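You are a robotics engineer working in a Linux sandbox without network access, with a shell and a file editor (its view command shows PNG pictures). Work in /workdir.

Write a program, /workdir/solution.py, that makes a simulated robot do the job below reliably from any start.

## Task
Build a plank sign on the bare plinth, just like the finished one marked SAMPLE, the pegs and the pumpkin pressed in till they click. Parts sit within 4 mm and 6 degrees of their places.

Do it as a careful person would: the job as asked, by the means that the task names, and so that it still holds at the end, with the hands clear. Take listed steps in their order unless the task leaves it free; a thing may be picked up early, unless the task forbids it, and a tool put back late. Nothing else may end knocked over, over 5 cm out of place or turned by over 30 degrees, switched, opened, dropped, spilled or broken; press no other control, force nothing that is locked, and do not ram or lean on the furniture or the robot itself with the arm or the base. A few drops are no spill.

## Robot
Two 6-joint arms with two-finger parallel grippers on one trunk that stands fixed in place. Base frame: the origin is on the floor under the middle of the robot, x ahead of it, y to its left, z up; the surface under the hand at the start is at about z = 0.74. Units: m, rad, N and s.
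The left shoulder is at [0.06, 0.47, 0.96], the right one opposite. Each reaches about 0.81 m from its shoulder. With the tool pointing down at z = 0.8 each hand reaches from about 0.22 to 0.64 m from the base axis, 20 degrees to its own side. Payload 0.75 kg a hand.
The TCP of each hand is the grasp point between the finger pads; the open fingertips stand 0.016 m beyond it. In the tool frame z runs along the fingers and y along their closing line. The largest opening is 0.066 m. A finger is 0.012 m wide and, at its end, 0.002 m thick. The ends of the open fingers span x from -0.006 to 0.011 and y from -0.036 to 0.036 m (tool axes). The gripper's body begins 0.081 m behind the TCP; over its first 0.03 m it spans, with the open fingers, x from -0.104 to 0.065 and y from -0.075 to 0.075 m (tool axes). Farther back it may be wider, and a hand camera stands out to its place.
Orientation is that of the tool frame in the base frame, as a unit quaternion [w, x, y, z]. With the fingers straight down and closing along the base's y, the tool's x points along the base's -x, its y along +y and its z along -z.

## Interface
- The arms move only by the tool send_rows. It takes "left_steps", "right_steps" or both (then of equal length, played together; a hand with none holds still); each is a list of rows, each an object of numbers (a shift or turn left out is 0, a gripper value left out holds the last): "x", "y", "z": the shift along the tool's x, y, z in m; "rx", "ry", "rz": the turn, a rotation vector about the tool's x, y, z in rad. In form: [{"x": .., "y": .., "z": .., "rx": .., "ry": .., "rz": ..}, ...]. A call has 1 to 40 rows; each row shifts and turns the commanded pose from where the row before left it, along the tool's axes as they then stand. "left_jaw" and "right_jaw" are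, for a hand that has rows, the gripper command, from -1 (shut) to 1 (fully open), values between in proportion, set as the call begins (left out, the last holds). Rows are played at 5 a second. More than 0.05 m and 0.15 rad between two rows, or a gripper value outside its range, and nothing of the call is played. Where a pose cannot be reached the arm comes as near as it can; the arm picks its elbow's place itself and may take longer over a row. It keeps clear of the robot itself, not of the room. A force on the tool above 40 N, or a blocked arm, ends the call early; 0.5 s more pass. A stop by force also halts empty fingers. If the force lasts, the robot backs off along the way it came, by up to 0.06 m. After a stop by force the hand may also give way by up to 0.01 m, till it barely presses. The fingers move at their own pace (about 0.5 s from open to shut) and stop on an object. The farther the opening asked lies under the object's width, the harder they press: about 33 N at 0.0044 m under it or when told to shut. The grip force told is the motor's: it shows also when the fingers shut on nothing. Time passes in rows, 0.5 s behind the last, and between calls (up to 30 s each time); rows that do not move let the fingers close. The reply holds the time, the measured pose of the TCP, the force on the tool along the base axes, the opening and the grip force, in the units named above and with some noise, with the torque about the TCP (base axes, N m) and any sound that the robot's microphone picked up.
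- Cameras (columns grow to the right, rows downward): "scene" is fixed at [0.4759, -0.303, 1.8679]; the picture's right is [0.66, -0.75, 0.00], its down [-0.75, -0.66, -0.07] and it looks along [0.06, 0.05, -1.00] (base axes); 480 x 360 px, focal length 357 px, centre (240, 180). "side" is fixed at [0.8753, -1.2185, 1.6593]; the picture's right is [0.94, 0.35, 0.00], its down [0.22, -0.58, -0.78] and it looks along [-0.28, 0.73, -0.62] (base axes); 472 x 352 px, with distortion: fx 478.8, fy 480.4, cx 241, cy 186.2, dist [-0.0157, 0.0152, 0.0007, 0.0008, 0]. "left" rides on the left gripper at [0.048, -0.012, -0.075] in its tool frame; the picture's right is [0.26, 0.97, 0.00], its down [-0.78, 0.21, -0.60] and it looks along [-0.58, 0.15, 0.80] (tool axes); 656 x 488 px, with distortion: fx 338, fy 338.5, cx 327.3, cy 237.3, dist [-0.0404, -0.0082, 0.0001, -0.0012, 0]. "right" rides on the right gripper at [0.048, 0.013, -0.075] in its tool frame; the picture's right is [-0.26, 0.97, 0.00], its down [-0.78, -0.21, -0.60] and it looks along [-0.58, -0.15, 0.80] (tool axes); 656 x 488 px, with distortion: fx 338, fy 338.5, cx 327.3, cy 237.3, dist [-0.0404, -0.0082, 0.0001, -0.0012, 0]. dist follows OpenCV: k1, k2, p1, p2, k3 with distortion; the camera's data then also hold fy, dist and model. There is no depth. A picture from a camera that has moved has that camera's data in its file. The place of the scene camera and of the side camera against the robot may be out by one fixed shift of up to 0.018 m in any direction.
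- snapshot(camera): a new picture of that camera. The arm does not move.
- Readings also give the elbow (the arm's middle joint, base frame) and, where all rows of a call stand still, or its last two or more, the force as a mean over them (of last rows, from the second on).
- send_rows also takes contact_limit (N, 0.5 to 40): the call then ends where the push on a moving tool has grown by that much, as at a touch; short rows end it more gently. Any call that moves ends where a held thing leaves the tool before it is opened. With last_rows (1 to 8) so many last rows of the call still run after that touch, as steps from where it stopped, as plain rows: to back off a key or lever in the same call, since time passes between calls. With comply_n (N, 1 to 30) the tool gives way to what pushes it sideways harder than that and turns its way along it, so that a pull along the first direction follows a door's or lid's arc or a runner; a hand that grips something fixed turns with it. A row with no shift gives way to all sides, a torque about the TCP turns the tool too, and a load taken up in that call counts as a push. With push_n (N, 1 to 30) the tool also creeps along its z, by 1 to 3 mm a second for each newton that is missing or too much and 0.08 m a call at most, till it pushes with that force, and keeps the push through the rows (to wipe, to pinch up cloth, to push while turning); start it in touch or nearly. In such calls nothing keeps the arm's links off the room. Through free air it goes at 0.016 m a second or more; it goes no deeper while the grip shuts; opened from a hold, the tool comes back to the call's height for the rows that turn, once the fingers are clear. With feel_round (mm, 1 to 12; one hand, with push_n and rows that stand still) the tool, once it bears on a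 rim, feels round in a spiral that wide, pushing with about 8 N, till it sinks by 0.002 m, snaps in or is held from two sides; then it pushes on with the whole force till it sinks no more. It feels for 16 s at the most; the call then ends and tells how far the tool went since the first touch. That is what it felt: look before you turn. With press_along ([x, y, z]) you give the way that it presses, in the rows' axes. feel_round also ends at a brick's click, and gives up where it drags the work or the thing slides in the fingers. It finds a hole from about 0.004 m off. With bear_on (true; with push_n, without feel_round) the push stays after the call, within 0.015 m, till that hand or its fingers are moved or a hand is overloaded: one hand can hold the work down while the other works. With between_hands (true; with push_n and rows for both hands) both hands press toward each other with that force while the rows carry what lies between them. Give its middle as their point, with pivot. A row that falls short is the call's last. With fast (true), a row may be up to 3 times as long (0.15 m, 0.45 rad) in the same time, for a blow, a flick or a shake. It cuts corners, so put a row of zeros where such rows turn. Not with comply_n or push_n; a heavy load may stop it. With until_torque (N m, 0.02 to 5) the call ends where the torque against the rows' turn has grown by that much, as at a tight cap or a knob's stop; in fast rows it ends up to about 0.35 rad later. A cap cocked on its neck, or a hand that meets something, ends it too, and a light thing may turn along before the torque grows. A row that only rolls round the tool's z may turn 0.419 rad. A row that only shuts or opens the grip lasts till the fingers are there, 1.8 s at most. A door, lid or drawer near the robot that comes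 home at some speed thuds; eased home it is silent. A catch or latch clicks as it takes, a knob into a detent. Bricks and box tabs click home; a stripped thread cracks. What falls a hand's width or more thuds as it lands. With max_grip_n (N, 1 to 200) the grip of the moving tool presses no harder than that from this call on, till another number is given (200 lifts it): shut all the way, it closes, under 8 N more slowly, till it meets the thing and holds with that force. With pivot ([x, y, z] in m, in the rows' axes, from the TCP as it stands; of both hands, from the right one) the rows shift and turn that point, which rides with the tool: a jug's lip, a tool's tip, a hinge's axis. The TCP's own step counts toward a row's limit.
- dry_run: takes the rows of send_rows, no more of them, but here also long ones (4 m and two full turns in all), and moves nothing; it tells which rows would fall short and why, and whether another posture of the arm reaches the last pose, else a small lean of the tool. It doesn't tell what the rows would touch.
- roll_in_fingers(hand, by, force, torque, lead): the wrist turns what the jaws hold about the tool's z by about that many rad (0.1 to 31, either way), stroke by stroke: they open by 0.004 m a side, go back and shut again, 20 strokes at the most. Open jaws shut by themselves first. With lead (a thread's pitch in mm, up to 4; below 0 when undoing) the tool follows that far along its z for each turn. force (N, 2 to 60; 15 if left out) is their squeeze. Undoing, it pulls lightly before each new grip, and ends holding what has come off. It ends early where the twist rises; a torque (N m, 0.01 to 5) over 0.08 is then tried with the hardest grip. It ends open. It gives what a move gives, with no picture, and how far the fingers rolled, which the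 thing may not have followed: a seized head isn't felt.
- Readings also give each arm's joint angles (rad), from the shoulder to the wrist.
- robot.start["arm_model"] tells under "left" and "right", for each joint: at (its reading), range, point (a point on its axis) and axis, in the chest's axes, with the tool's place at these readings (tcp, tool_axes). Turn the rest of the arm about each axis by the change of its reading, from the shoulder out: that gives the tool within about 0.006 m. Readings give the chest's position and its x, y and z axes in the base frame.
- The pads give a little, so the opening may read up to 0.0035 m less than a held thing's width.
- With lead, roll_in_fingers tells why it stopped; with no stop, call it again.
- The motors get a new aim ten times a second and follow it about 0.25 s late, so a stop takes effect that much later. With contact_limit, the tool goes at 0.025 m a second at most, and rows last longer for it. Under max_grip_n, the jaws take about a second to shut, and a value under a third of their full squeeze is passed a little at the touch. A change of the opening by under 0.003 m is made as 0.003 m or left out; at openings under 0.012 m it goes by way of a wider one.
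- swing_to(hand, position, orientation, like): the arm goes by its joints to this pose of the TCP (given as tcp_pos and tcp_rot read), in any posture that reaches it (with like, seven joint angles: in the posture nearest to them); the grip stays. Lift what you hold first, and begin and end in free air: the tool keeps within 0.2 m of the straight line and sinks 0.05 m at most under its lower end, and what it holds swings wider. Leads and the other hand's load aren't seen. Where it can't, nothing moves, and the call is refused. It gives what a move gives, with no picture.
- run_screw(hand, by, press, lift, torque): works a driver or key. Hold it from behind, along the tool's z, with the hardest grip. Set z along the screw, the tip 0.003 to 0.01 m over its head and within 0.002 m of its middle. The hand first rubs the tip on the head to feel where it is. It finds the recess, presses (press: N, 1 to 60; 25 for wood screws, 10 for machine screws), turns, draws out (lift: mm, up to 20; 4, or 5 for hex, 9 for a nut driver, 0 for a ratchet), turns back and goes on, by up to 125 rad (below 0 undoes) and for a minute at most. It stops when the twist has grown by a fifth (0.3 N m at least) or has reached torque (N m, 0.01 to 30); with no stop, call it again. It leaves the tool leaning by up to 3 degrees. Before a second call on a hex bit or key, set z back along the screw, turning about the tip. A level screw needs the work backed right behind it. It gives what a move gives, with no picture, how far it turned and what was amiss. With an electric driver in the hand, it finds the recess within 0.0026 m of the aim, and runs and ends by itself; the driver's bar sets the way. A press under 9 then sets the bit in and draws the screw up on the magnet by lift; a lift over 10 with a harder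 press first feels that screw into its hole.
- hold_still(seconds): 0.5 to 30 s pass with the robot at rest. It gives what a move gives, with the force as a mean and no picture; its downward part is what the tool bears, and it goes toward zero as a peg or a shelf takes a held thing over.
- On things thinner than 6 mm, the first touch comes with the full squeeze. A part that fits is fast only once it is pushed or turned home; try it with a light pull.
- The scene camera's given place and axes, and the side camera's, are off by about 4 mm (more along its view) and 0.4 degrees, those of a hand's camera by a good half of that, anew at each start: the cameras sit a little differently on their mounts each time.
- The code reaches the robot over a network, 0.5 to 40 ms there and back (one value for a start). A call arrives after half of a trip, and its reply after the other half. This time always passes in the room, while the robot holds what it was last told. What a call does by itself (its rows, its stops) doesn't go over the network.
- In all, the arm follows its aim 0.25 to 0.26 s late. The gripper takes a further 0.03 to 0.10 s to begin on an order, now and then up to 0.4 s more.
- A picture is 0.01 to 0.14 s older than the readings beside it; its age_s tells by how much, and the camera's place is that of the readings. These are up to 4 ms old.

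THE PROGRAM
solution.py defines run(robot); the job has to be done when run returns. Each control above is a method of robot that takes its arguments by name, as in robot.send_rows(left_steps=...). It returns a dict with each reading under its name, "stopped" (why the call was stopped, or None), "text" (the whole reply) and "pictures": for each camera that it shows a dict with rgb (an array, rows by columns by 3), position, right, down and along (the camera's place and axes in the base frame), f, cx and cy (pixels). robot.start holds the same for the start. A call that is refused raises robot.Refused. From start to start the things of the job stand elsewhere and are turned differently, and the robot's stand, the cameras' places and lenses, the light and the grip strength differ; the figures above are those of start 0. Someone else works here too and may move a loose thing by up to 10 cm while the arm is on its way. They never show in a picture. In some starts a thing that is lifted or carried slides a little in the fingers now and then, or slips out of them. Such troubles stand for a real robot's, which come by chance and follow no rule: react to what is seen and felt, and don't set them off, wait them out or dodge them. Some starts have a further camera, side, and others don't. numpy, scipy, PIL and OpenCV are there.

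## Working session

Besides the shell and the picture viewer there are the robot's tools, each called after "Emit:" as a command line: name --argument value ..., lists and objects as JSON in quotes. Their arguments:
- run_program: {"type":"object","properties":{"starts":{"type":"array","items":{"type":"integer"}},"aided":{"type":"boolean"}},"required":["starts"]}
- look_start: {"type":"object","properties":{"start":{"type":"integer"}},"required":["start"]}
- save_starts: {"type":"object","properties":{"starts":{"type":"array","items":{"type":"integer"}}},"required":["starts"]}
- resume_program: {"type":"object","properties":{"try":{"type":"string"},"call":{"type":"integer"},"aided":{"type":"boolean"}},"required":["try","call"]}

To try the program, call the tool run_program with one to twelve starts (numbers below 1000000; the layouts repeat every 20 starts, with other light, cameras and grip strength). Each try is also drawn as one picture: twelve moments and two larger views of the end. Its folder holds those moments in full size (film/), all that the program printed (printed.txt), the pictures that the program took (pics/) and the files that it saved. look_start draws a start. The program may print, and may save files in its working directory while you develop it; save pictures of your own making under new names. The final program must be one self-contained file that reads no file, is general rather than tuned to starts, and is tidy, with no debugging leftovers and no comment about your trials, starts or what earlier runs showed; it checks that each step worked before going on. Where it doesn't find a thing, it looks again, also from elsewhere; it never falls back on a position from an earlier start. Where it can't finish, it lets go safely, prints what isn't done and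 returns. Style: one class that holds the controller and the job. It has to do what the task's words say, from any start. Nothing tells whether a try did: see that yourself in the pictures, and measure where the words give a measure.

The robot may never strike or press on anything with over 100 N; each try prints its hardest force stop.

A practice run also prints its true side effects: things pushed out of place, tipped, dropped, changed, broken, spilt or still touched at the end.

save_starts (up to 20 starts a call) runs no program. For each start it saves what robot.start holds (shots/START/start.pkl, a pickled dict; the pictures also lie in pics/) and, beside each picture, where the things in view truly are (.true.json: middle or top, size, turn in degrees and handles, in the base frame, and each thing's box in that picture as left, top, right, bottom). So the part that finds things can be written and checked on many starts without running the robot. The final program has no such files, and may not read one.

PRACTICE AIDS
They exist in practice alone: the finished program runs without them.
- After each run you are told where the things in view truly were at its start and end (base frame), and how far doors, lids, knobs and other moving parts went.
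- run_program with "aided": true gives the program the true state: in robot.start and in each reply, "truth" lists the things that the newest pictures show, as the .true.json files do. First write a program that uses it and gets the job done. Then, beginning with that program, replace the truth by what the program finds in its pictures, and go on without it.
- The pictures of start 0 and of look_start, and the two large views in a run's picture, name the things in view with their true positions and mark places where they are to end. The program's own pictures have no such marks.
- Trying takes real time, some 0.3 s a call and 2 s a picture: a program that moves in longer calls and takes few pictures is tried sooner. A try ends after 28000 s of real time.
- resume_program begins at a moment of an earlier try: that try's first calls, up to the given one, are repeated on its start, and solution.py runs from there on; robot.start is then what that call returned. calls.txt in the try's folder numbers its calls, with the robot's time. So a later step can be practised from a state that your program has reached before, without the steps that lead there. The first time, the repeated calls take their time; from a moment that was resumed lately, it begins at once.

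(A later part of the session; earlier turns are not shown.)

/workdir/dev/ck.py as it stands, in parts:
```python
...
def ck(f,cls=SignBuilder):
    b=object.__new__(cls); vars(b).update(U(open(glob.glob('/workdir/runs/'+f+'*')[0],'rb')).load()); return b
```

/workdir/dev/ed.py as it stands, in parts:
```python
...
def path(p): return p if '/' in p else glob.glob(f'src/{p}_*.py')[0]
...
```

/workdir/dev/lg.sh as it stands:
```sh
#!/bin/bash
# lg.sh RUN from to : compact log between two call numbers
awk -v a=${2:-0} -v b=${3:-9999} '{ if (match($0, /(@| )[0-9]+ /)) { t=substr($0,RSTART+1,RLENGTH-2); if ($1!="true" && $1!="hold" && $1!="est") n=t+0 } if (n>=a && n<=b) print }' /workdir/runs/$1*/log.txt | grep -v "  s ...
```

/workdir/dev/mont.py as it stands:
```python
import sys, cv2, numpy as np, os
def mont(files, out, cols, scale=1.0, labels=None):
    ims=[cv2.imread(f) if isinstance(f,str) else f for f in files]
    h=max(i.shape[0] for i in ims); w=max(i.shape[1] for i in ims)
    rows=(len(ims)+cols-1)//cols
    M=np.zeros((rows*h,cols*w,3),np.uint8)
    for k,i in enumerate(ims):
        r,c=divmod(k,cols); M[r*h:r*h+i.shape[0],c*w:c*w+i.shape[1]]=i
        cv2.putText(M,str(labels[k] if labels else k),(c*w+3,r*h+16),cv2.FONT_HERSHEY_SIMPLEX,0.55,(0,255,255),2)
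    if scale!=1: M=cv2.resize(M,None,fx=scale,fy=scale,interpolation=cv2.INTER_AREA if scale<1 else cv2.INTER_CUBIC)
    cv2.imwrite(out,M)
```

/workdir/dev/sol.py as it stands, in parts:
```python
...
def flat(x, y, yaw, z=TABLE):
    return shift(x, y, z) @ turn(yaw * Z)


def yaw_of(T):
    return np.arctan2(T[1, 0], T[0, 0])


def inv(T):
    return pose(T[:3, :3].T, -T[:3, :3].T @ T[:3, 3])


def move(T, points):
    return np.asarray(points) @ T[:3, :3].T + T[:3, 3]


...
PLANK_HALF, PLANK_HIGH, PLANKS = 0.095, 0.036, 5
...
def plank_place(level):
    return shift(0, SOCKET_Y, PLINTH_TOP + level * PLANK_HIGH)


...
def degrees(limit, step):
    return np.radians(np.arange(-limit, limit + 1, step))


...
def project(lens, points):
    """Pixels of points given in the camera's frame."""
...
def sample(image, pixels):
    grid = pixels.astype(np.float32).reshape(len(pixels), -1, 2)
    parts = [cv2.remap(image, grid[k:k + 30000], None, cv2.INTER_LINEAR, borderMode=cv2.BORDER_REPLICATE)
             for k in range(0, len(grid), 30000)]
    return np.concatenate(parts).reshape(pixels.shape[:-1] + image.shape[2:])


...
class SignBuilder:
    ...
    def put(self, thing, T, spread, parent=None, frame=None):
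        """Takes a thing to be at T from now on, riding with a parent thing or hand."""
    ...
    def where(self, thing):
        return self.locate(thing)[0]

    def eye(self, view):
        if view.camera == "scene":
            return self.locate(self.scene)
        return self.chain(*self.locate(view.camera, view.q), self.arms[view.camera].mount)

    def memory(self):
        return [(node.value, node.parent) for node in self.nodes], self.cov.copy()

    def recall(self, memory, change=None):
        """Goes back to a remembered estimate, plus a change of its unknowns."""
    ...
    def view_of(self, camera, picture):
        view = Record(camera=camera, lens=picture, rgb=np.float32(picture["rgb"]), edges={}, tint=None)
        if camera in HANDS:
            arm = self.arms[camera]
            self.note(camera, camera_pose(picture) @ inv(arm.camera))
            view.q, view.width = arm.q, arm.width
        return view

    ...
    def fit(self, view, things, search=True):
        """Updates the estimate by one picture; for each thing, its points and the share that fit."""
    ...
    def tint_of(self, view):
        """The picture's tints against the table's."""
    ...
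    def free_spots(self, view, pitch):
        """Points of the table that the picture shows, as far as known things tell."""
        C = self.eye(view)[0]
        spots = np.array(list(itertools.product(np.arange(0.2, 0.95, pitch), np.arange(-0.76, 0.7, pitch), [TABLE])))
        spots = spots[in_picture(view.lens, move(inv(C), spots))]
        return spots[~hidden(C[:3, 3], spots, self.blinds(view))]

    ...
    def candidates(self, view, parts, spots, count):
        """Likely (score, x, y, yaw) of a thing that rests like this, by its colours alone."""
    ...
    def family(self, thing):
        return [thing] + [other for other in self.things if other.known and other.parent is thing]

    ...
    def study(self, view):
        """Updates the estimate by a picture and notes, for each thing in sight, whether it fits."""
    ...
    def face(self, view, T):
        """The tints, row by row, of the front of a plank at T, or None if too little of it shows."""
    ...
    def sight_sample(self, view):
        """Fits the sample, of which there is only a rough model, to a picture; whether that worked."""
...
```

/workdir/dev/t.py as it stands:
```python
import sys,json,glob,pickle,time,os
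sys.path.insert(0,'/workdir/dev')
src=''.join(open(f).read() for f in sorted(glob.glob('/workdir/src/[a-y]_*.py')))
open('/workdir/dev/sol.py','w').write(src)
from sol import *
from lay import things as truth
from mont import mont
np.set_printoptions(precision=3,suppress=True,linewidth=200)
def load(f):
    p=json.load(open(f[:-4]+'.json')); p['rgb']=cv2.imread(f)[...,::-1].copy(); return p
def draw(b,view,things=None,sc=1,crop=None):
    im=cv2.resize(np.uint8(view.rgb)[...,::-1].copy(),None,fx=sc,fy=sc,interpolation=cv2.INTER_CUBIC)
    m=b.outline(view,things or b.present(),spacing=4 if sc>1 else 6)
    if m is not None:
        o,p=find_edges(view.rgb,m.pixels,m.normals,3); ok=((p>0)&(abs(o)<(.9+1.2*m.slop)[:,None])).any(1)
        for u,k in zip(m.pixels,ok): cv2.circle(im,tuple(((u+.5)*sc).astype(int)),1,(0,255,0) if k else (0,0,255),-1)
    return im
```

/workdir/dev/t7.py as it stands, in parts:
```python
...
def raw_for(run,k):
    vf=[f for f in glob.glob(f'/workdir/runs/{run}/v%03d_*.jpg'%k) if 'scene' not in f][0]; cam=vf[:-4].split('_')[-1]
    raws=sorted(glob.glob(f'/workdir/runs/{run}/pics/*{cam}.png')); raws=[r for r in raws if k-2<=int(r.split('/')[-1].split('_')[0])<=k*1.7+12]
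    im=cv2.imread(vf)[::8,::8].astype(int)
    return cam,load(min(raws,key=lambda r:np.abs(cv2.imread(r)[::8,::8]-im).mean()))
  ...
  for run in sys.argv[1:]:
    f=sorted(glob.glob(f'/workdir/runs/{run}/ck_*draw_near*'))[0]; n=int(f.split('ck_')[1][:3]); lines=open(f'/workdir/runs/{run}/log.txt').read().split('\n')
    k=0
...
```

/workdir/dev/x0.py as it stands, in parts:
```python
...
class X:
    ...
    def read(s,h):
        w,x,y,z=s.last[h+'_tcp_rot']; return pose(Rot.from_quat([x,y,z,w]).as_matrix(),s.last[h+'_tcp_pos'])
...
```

```bash
cd /workdir; ls runs | tail -30; cat dev/ck.py; cat dev/m.py; dev/lg.sh 040_start45 1 45 | head -50
```

```text
020_start24
021_start26
022_start26
022_start31
023_start26
024_start26
024_start31
025_start26
026_start26
027_start26
028_start26
029_start26
030_start26
031_start26
032_start26
033_start26
034_start26
035_start24
035_start26
036_start41
036_start49
037_start41
037_start49
038_start49
039_start32
039_start61
040_start45
040_start58
041_start45
042_start45
from t import *
import sol
FORMS={k:v for k,v in vars(sol).items() if isinstance(v,Record) and hasattr(v,'cloud')}
class U(pickle.Unpickler):
    def persistent_load(s,k): return FORMS[k]
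def ck(f,cls=SignBuilder):
    b=object.__new__(cls); vars(b).update(U(open(glob.glob('/workdir/runs/'+f+'*')[0],'rb')).load()); return b
import sys,glob
from mont import mont
run=glob.glob(f'/workdir/runs/{sys.argv[1]}*')[0]; cols=int(sys.argv[2]); sc=float(sys.argv[3])
fs=[]
for a in sys.argv[4:]:
    if '-' in a:
        lo,hi=map(int,a.split('-')); fs+=[f for f in sorted(glob.glob(run+'/v*.jpg')) if lo<=int(f.split('/')[-1][1:].split('_')[0])<=hi]
    else: fs+=sorted(glob.glob(run+'/v%03d*.jpg'%int(a)))
mont(fs,'/workdir/dev/a.png',cols,sc,[f.split('/')[-1][:-4] for f in fs])
> find sample @5 t=10
< find (True, array([0.787, 0.263, 0.74 ]), -50) cpu 2.1
> find post rack @5 t=10
< find (True, array([0.458, -0.359, 0.74 ]), -101) cpu 1.3
> find plank rack @5 t=10
< find (True, array([0.503, 0.221, 0.74 ]), -89) cpu 0.9
> find plinth @5 t=10
< find (True, array([0.419, 0.012, 0.74 ]), 177) cpu 0.8
> find rail @5 t=10
< find (True, array([0.63 , -0.154, 0.748]), 92) cpu 0.8
> sort_planks @15 t=50
> find_groove post @31 t=114
> find_groove post @33 t=122
> search pumpkin @35 t=128
> fit_part pumpkin @39 t=138
< fit_part (True, array([0.559, -0.105, 0.762]), array([0.087, 0.99 , 0.108])) cpu 2.4
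> search peg @39 t=138
> fit_part peg @43 t=149
< fit_part (True, array([0.389, -0.282, 0.788]), array([-0.031, 0.023, 0.999])) cpu 2.3
> search peg @43 t=149
```

```bash
cd /workdir; grep -n "sort_planks" -A8 runs/040_start45/log.txt | head -12; cd dev; python m.py 040_start45 3 0.8 16-24
```

```text
18:> sort_planks @15 t=50
19-  see 17 left d 0.0mm 0.0deg ok: 0 bad: []
20-  see 20 left d 1.0mm 0.2deg ok: 7 bad: []
21-  see 24 right d 6.7mm 1.0deg ok: 11 bad: []
22-  see 26 right d 1.1mm 0.1deg ok: 9 bad: []
23-  see 28 right d 0.6mm 0.1deg ok: 11 bad: []
24-  see 31 right d 0.4mm 0.2deg ok: 9 bad: []
25-> find_groove post @31 t=114
26-  see 33 right d 0.3mm 0.1deg ok: 5 bad: []
```

View /workdir/dev/a.png

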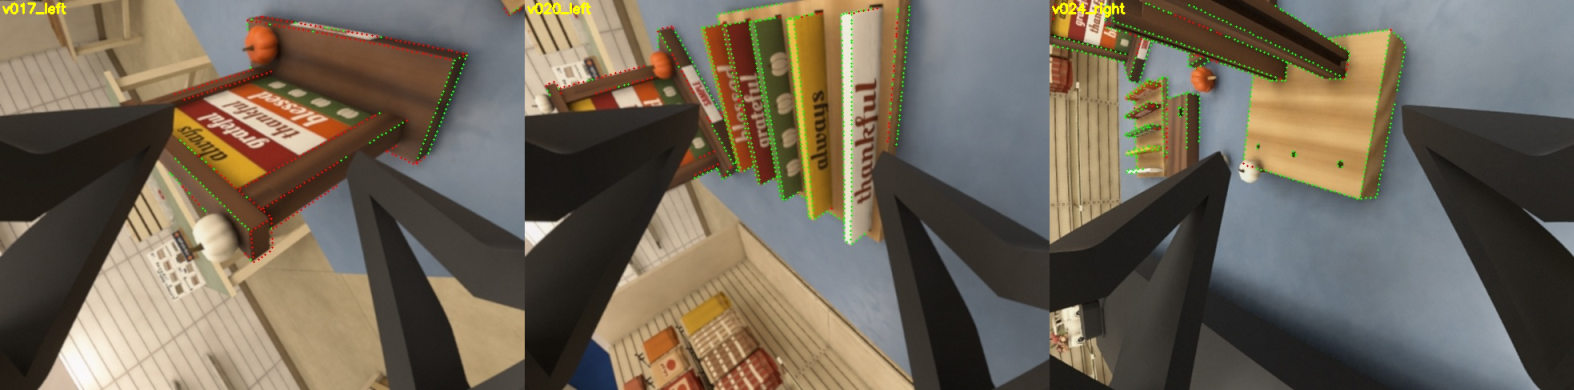

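```bash
cd /workdir; python dev/t.py >/dev/null; cd dev; cat > c1.py <<'E'
from t7 import *
run='040_start45'
b=ck(run+'/ck_*draw_near')
print([ (np.round(p.colour,2), round(p.value[1,3],3)) for p in b.planks])
v=b.view_of(*raw_for(run,17)); print(b.sight_sample(v))
def mode(seen): return seen[(np.linalg.norm(seen[:, None] - seen, axis=2) < 0.15).sum(1).argmax()]
for k in range(5):
    s=b.face(v,b.where(b.sample)@plank_place(k)); print(k,len(s),mode(s),np.median(s,0))
v=b.view_of(*raw_for(run,20)); b.study(v)
for p in b.planks:
    s=b.face(v,b.where(p)); print(round(p.value[1,3],3),len(s),mode(s),np.median(s,0))
    pts=move(b.where(p),[(x,0,PLANK_HIGH) for x in np.linspace(-.08,.08,33)]); s=sample(b.tint_of(v),project(v.lens,move(inv(b.eye(v)[0]),pts))); print('   top',np.median(s,0))
E
python c1.py
```

```text
[(array([ 0.71, -0.48, -0.27], dtype=float32), np.float64(0.0)), (array([ 1.23,  0.53, -0.38], dtype=float32), np.float64(0.052)), (array([ 0.42, -0.01, -0.03], dtype=float32), np.float64(-0.104)), (array([ 1.63,  0.1 , -0.29], dtype=float32), np.float64(0.104)), (array([ 1.55, -0.78, -0.18], dtype=float32), np.float64(-0.052))]
True
0 192 [ 0.578 -0.562 -0.292] [ 0.56  -0.479 -0.203]
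1 192 [0.531 0.028 0.094] [ 1.142 -0.005 -0.082]
2 192 [0.41  0.018 0.096] [ 0.329 -0.038  0.109]
3 192 [ 1.402  0.738 -0.27 ] [ 1.322  0.716 -0.266]
4 143 [ 1.583 -0.899 -0.126] [ 1.57  -0.858 -0.116]
0.0 198 [ 0.709 -0.476 -0.273] [ 0.664 -0.433 -0.265]
   top [ 0.512 -0.553 -0.095]
0.052 165 [ 1.227  0.527 -0.384] [ 1.184  0.326 -0.33 ]
   top [ 1.071  0.578 -0.167]
-0.104 159 [ 0.409 -0.009 -0.024] [ 0.386 -0.041  0.005]
   top [ 0.223 -0.057  0.16 ]
0.104 132 [ 1.594  0.105 -0.288] [ 1.596  0.07  -0.25 ]
   top [ 1.176  0.165 -0.066]
-0.052 198 [ 1.54  -0.768 -0.184] [ 1.483 -0.72  -0.224]
   top [ 1.174 -0.667  0.025]
```

```bash
cd /workdir/dev; cat > c1.py <<'E'
from t7 import *
import itertools
for f in sorted(glob.glob('/workdir/runs/*/log.txt')):
    run=f.split('/')[-2]; lines=open(f).read().split('\n')
    i=[k for k,l in enumerate(lines) if l.startswith('> sort_planks')]
    if not i or not glob.glob(f'/workdir/runs/{run}/ck_*draw_near*'): continue
    try: b=ck(run+'/ck_*draw_near')
    except Exception as e: print(run,'noload',repr(e)[:40]); continue
    calls=[]
    for l in lines[i[0]+1:]:
        if not l.startswith('  see'): break
        calls.append(int(l.split()[1]))
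    calls=calls[:-4]
    W=[None]*5;R=[None]*5
    try:
      for t in b.things:
        if not hasattr(t,'colour'): t.colour=None
      for c in calls:
        v=b.view_of(*raw_for(run,c)); b.study(v)
        if any(w is None for w in W):
            if b.sight_sample(v):
                W=[w if w is not None else b.face(v,b.where(b.sample)@plank_place(k)) for k,w in enumerate(W)]
        else:
            R=[r if r is not None else b.face(v,b.where(p)) for p,r in zip(b.planks,R)]
    except Exception as e: print(run,'err',repr(e)[:60]); continue
    if any(w is None for w in W+R): print(run,calls,'incomplete',[w is None for w in W+R]); continue
    mw=np.mean([w.mean(0) for w in W],0); mr=np.mean([w.mean(0) for w in R],0)
    C=np.array([[np.linalg.norm((w-mw)[:,None]-(r-mr),axis=2).mean() for r in R] for w in W])
    s=sorted((C[range(5),p].sum(),p) for p in itertools.permutations(range(5)))
    print(run,calls,s[0][1],'margin %.2f'%(s[1][0]-s[0][0]),s[1][1], np.round([np.median(r,0)[:2] for r in R],1).tolist().__repr__()[:0])
E
python c1.py
```

```text
011_start26 [15, 17] (0, 1, 2, 3, 4) margin 0.41 (0, 3, 2, 1, 4) 
011_start39 [15, 17] (0, 1, 2, 3, 4) margin 0.43 (0, 3, 2, 1, 4) 
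014_start26 [17, 19] (0, 1, 2, 3, 4) margin 0.39 (0, 3, 2, 1, 4) 
014_start39 [16, 18, 20] (0, 1, 2, 3, 4) margin 0.35 (0, 3, 2, 1, 4) 
035_start24 [17, 19] (0, 1, 2, 3, 4) margin 0.43 (0, 3, 2, 1, 4) 
035_start26 [17, 19, 21] (0, 1, 2, 3, 4) margin 0.46 (0, 3, 2, 1, 4) 
037_start41 [15, 17] (0, 1, 2, 3, 4) margin 0.44 (0, 3, 2, 1, 4) 
037_start49 [16, 18] (0, 1, 2, 3, 4) margin 0.45 (0, 3, 2, 1, 4) 
039_start32 [15, 17] (0, 1, 2, 3, 4) margin 0.38 (0, 3, 2, 1, 4) 
039_start61 [15, 17, 19] (0, 1, 2, 3, 4) margin 0.42 (0, 3, 2, 1, 4) 
040_start45 [17, 20] (0, 3, 2, 1, 4) margin 0.32 (0, 1, 2, 3, 4) 
040_start58 [13, 15] (0, 1, 2, 3, 4) margin 0.38 (0, 3, 2, 1, 4) 
```

```bash
cd /workdir; grep -n "find plinth\|^!!\|search plinth" runs/040_start45/log.txt | head -30; ls runs/040_start45/ | grep ck_ | tail -8; ls runs/040_start45/pics | grep scene
```

```text
8:> find plinth @5 t=10
227:!! 284 the plinth is not where it should be @ mount>mount>seat_rail>watch>watch>lose
233:> search plinth @287 t=814
234:> find plinth @287 t=814
237:> find plinth @289 t=822
240:> find plinth @291 t=825
243:> find plinth @293 t=832
246:> find plinth @295 t=838
249:!! 295 the plinth is nowhere to be seen @ mount>mount>need>search
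258:> search plinth @304 t=866
259:> find plinth @304 t=866
262:> find plinth @307 t=873
265:> find plinth @309 t=876
268:> find plinth @311 t=880
271:> find plinth @313 t=886
274:> find plinth @315 t=891
277:> find plinth @317 t=897
280:!! 317 the plinth is nowhere to be seen @ mount>mount>need>search
286:> search plinth @320 t=906
287:> find plinth @320 t=906
290:> find plinth @322 t=912
293:> find plinth @324 t=914
296:> find plinth @326 t=918
299:> find plinth @328 t=924
302:> find plinth @330 t=929
305:> find plinth @332 t=936
308:!! 332 the plinth is nowhere to be seen @ mount>mount>need>search
314:> search plinth @335 t=944
315:> find plinth @335 t=944
318:> find plinth @337 t=950
ck_219_mount_plank.pkl
ck_238_mount_plank.pkl
ck_260_mount_rail.pkl
ck_284_mount_rail.pkl
ck_295_mount_rail.pkl
ck_317_mount_rail.pkl
ck_332_mount_rail.pkl
ck_349_end.pkl
000_scene.json
000_scene.png
006_scene.json
006_scene.png
330_scene.json
330_scene.png
348_scene.json
348_scene.png
364_scene.json
364_scene.png
379_scene.json
379_scene.png
```

```bash
cd /workdir/dev; cat t.py | head -60; cat > c2.py <<'E'
from t7 import *
run='040_start45'
b=ck(run+'/ck_295')
v=b.view_of('scene',load(f'/workdir/runs/{run}/pics/348_scene.png'))
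t=b.plinth; print(t.known,b.where(t)[:3,3],np.degrees(yaw_of(b.where(t))))
fam=b.family(t); print([f.name for f in fam])
places=[np.eye(4)]+[o.value for o in fam[1:]]
parts=[(m.form,T,m.colour) for m,T in zip(fam,places)]
old=b.where(t)
c=b.candidates(v,parts,b.free_spots(v,.008),5); print(np.round(c,3))
before=b.memory()
for mark,T in [(m,flat(*x)) for m,*x in c]+[(0,old)]:
    b.put(t,T,(0.009, 0.009, 0.0002, 0.001, 0.001, 0.05)); n,s=b.fit(v,fam); print(mark,n,s,n@s/n.sum(),b.where(t)[:3,3]); im=draw(b,v,fam,2); b.recall(before)
cv2.imwrite('a.png',im)
E
python c2.py; grep -n "def probes" -A22 ../src/c_pictures.py
```

```text
import sys,json,glob,pickle,time,os
sys.path.insert(0,'/workdir/dev')
src=''.join(open(f).read() for f in sorted(glob.glob('/workdir/src/[a-y]_*.py')))
open('/workdir/dev/sol.py','w').write(src)
from sol import *
from lay import things as truth
from mont import mont
np.set_printoptions(precision=3,suppress=True,linewidth=200)
def load(f):
    p=json.load(open(f[:-4]+'.json')); p['rgb']=cv2.imread(f)[...,::-1].copy(); return p
def draw(b,view,things=None,sc=1,crop=None):
    im=cv2.resize(np.uint8(view.rgb)[...,::-1].copy(),None,fx=sc,fy=sc,interpolation=cv2.INTER_CUBIC)
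    m=b.outline(view,things or b.present(),spacing=4 if sc>1 else 6)
    if m is not None:
        o,p=find_edges(view.rgb,m.pixels,m.normals,3); ok=((p>0)&(abs(o)<(.9+1.2*m.slop)[:,None])).any(1)
        for u,k in zip(m.pixels,ok): cv2.circle(im,tuple(((u+.5)*sc).astype(int)),1,(0,255,0) if k else (0,0,255),-1)
    return im
False [0.294 0.044 0.74 ] 100.30125424145272
['plinth', 'pumpkin', 'post', 'post', 'plank', 'plank', 'plank', 'plank', 'plank']
[[ 0.239  0.3    0.056  1.691]
 [ 0.209  0.31   0.022  4.817]
 [ 0.2    0.254 -0.042  3.162]
 [ 0.199  0.256 -0.029  5.986]
 [ 0.194  0.354  0.031  1.609]]
0.23897704436837577 [59 10 23 31 26 44 25 18 14] [1.    0.9   1.    0.419 0.731 0.932 0.64  0.667 0.071] 0.7720069105649995 [0.293 0.052 0.74 ]
0.20936859820276335 [67  9 28 21  0 44 11  2 43] [0.284 0.778 0.214 0.429 0.    0.545 0.545 1.    0.535] 0.4266595326369629 [0.336 0.028 0.74 ]
0.20022111968910505 [52  0 22 21  2 45  8  0 43] [0.442 0.    0.364 0.    0.    0.244 0.375 0.    0.442] 0.3316062176165803 [ 0.23  -0.045  0.74 ]
0.19855739451536097 [39 10 22 23  0 44 19  6 28] [0.436 0.5   0.045 0.391 0.    0.386 0.263 0.5   0.357] 0.35078685527572784 [ 0.244 -0.005  0.74 ]
0.19395514788682608 [47 10 20 28  0 43 23  9 28] [0.213 0.7   0.15  0.571 0.    0.791 0.391 1.    0.286] 0.46155063148654857 [0.372 0.031 0.74 ]
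0 [59 10 23 31 25 44 25 22 14] [0.983 0.9   1.    0.516 0.68  0.932 0.64  0.591 0.071] 0.766805243476428 [0.293 0.051 0.74 ]
133:def probes(parts, rng):
134-    """Points in and around the coloured bodies of a resting thing: (colour, points, weights)."""
135-    bodies = [(colour or body.colour, move(T, body.points), move(T, skin(body, 0.004)))
136-              for form, T, colour in parts for body in form.solids if colour or body.colour]
137-    found, whole = [], 1 + 0.35 * (len(bodies) - 1)
138-    for number, (colour, corners, surface) in enumerate(bodies):
139-        middle, size = corners.mean(0), np.ptp(corners, axis=0)
140-        inner = surface[rng.integers(len(surface), size=int(10 + 140 * size.max()))] - middle
141-        inner = middle + inner * np.maximum(1 - 0.006 / size, 0.3)
142-        weights = np.full(len(inner), (0.35 if number else 1) / whole / len(inner))
143-        found.append((colour, inner, weights))
144-        if corners[:, 2].min() > 0.02 or size[2] > 0.06:
145-            continue
146-        hull = corners[ConvexHull(corners[:, :2]).vertices, :2]
147-        sides = np.roll(hull, -1, 0) - hull
148-        run = np.r_[0, np.cumsum(np.linalg.norm(sides, axis=1))]
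149-        at = (np.arange(len(inner)) + 0.5) * run[-1] / len(inner)
150-        k = np.searchsorted(run, at) - 1
151-        ring = hull[k] + unit(sides[k]) * (at - run[k])[:, None]
152-        ring += unit(sides[k])[:, ::-1] * (1, -1) * (0.005 + 0.15 * size[2])
153-        found.append((colour, np.c_[ring, np.full(len(ring), middle[2])], -weights))
154-    return found
155-
```

View /workdir/dev/a.png

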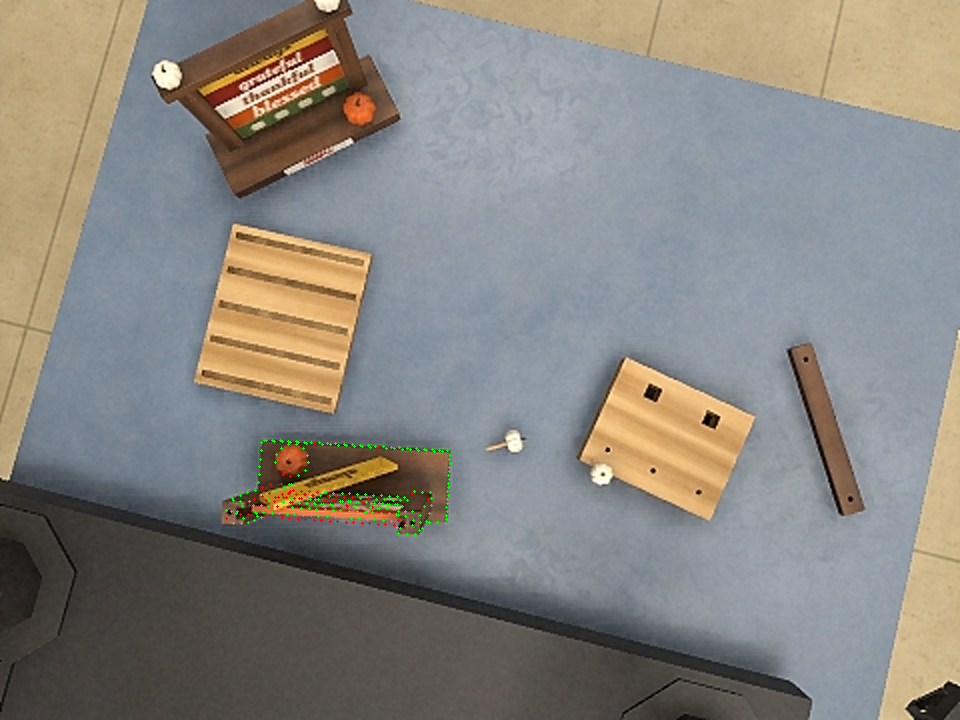

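```bash
cd /workdir; awk '/mount pumpkin/{c++} c>=1&&c<=2' runs/040_start58/log.txt | cut -c1-170 | head -60
```

```text
> mount pumpkin @67 t=196
> park pumpkin @67 t=196
! park Blocked("the pumpkin can't be moved to a better place")
!! 67 the pumpkin is not where it should be @ mount>mount>fetch>lose
> recover left @67 t=196
> recover right @67 t=196
> mount pumpkin @67 t=196
> at_home pumpkin @67 t=196
< at_home False cpu 0.0
> search pumpkin @70 t=214
  see 72 right d 0.6mm 0.1deg ok: 3 bad: []
  see 74 right d 0.4mm 0.1deg ok: 4 bad: []
> fit_part pumpkin @74 t=225
< fit_part (True, array([ 0.686, -0.562,  0.762]), array([-0.477,  0.87 ,  0.125])) cpu 3.1
> park pumpkin @74 t=225
! park Blocked("the pumpkin can't be moved to a better place")
!! 74 the pumpkin can't be moved to a better place @ mount>mount>fetch>park
> recover left @74 t=225
> recover right @74 t=225
> mount post @74 t=225
> pick @74 t=225
  hold right cost 1.0 at [  0.   0. 125.] z [-0.5   0.   -0.87] y [ 0. -1.  0.] skew 0
  see 76 right d 0.9mm 0.1deg ok: 5 bad: []
  settle 79 tries 1 left 0.9
  settle 80 tries 1 left 1.3
  shut 81 w 25.0 grip 32.800
  see 85 left d 0.9mm 0.1deg ok: 3 bad: []
  watch 85 in hand [-1.3 -0.8  1.3] mm [-0.6 -0.2  0.2] deg scatter [0.5]
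  settle 86 tries 1 left 1.2
  guide 87 f 0 miss [1.8 0.  2. ] rot [-0.  -0.5 -0.1] F [ 5 10  1] lead [ 1  5 -6 -6  9  3] w 25.0
  guide 88 f 3.500 miss [0.9 0.2 2. ] rot [ 0.  -0.4 -0.1] F [-2 -4  0] lead [ 0 20 -4 -6 10  2] w 25.0
  see 89 left d 0.1mm 0.0deg ok: 3 bad: []
  guide 90 f 0 miss [ 1.7 -0.2  2. ] rot [ 0.1 -0.6 -0.2] F [ 2  6 -1] lead [ 1  6 -7 -6 10  1] w 25.0
  guide 91 f 3.500 miss [ 1.6 -0.3  2.1] rot [-0.1 -0.6 -0.1] F [-3 -6  0] lead [ 0 22 -8 -6 16  2] w 25.0
  see 92 left d 0.1mm 0.0deg ok: 3 bad: []
  guide 93 f 0 miss [-1.2  0.3  0.1] rot [-0.1  0.1  0.1] F [ -4 -10  -4] lead [ 0  4 -7  1  2  2] w 25.0
  guide 94 f 3.500 miss [-4.5  1.7 -4.9] rot [0.2 0.8 0.2] F [ -5 -14  -3] lead [ 0 11 -2  0 -2  2] w 25.0
  see 95 left d 0.1mm 0.1deg ok: 3 bad: []
  guide 96 f 2 miss [-0.6 -0.8  3. ] rot [-0.3 -0.2  0.1] F [ -5 -11  -1] lead [ 0 18 -9 -1  7  4] w 25.0
  guide 97 f 0 miss [ 0.4 -0.9  2.9] rot [-0.2 -0.3  0. ] F [ 0  0 -1] lead [ 1  7 -6 -2  4  4] w 25.0
> release post plinth @97 t=284
  see 100 left d 0.3mm 0.0deg ok: 3 bad: []
  est post True [-0.6  0.2  1.7] mm [-0.   0.   0.1] deg
  true grooved post [101.  22. 106.] -180 0
> mount post @100 t=289
> pick @100 t=289
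  hold right cost 0.8 at [ 0.  0. 85.] z [ 0.71  0.   -0.71] y [0. 1. 0.] skew 0
  see 103 right d 0.5mm 0.2deg ok: 4 bad: []
  settle 106 tries 1 left 1.2
  settle 107 tries 1 left 0.4
  shut 108 w 25.4 grip 32.800
  see 113 left d 0.6mm 0.1deg ok: 4 bad: []
  watch 113 in hand [-0.3  0.   0.2] mm [0.1 0.  0.3] deg scatter [0.3]
  settle 114 tries 1 left 0.4
  guide 115 f 0 miss [-0.9 -0.  -0.1] rot [-0.1  0.1 -0.3] F [-3 -3 -2] lead [-1  3 -4 -1  6 -2] w 25.4
  guide 116 f 3.500 miss [-0.8  0.2 -1.3] rot [0.1 0.4 0.2] F [-1 -3  0] lead [  0   6   8  14  -3 -14] w 25.4
  see 117 left d 0.1mm 0.0deg ok: 4 bad: []
  guide 118 f 0 miss [ 1.3 -0.7  0.7] rot [-0.1 -0.1 -0.2] F [ 2  4 -1] lead [-2  0  2 -2  4 -2] w 25.4
  guide 119 f 3.500 miss [-3.6 -0.1 -4.6] rot [-0.1  0.8  0.2] F [-2 -2 -3] lead [ 1  2  2 10  2 -4] w 25.4
  see 120 left d 0.1mm 0.0deg ok: 4 bad: []
```

```bash
cd /workdir; awk '/mount pumpkin/{c++} c>=3' runs/040_start58/log.txt | cut -c1-170 | head -52; python - <<'E'
import sys; sys.path.insert(0,'dev')
from lay import things
E
ls shots | head -30
```

```text
> mount pumpkin @125 t=342
> park pumpkin @125 t=342
> pick @125 t=342
  hold right cost 5.4 at [0. 0. 0.] z [-0.93  0.17 -0.31] y [-0.08  0.75  0.65] skew 0
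  see 129 right d 0.4mm 0.0deg ok: 3 bad: []
  settle 132 tries 1 left 2.0
  settle 133 tries 1 left 1.2
  shut 134 w 39.4 grip 32.900
  settle 137 tries 1 left 2.1
  guide 138 f 1 miss [-0.   0.3  1.8] rot [ 0.1  0.2 -0.1] F [1 0 0] lead [-1  6  4  0 -8  0] w 39.4
> release pumpkin @138 t=381
> pick @140 t=384
  hold left cost 2.2 at [0.  0.  1.5] z [-0.77  0.   -0.64] y [0. 1. 0.] skew 0
  see 143 left d 2.4mm 0.2deg ok: 5 bad: []
! pick Trouble('the pumpkin has shifted')
!! 143 the pumpkin has shifted @ mount>mount>fetch>pick>grab>take_hold>take_hold
> recover left @143 t=399
> recover right @143 t=399
> mount pumpkin @143 t=399
> pick @143 t=399
  hold left cost 2.2 at [0.  0.  1.5] z [-0.77  0.   -0.64] y [0. 1. 0.] skew 10
  see 145 left d 0.2mm 0.1deg ok: 4 bad: []
  settle 148 tries 1 left 1.6
  settle 149 tries 1 left 0.4
  shut 150 w 42.5 grip 33.100
  see 155 right d 0.7mm 0.1deg ok: 9 bad: ['plank']
  see 157 right d 0.4mm 0.1deg ok: 8 bad: []
  see 159 right d 0.4mm 0.1deg ok: 4 bad: ['plank rack', 'plank', 'plank', 'plank', 'plank', 'plank']
  watch 159 in hand [3.7 0.8 1.4] mm [  4.5 -11.7  -1.9] deg scatter [0.3]
  settle 160 tries 1 left 0.9
  guide 161 f 0 miss [-0.6 -1.   2.2] rot [0.1 0.3 0.3] F [-3  1  1] lead [-2  3  0  5 -3  1] w 42.5
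  guide 162 f 3 miss [ 0.1  0.3 -1.4] rot [-0.1 -0.  -0.1] F [-1 -2 -2] lead [ 1  4  2  3 -3 -3] w 42.5
  see 163 right d 0.3mm 0.1deg ok: 8 bad: ['plank']
  guide 164 f 4 miss [ 0.3  0.2 -3.2] rot [-0.2 -0.1  0. ] F [ 2 -4 -4] lead [ 0  3  2  7  0 -7] w 42.5
  guide 165 f 8 miss [-0.2 -0.6  2.5] rot [-0.3 -0.4  0. ] F [-6  3 16] lead [ 2 29  2  4 -6 13] w 42.5
  guide 166 f 12 miss [-0.3 -0.7  2.3] rot [-0.2 -0.6  0.1] F [-4  2 22] lead [  2  37   5   8 -12  16] w 42.5
  guide 167 f 15 miss [-0.4 -0.8  2.2] rot [-0.2 -0.6  0.1] F [-11   6  24] lead [  3  44   6  13 -15  18] w 42.5
  guide 168 f 18 miss [-0.3 -1.   2. ] rot [-0.3 -0.7  0.1] F [ 1  0 26] lead [  3  52   7  16 -17  18] w 42.5
   STOP 169 stopped in row 5 (left hand): the force on the tool passed its limit at 40 N (the readings are from after the stop); the commanded pose is now the measured on
!! 169 the left arm was stopped: stopped in row 5 (left hand): the force on the tool passed its limit at 40 N (the readings are from after the stop); the commanded pose i
> recover left @169 t=471
> recover right @171 t=476
> mount pumpkin @171 t=476
  settle 173 tries 1 left 1.3
  guide 174 f 1 miss [-0.3 -1.5  2.4] rot [-0.4  0.2  0. ] F [-8  4  0] lead [-1  8  1 -2  3  1] w 42.5
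> release pumpkin @174 t=488
!! 176 the pumpkin can't be set in the way it is held @ mount>mount
> recover left @176 t=491
> recover right @176 t=491
> mount pumpkin @176 t=491
> pick @176 t=491
  hold left cost 2.0 at [0.  0.  1.7] z [ 0.87  0.   -0.5 ] y [0. 1. 0.] skew 0
0
1
10
11
12
13
14
15
16
17
18
19
2
3
4
5
6
7
8
9
```

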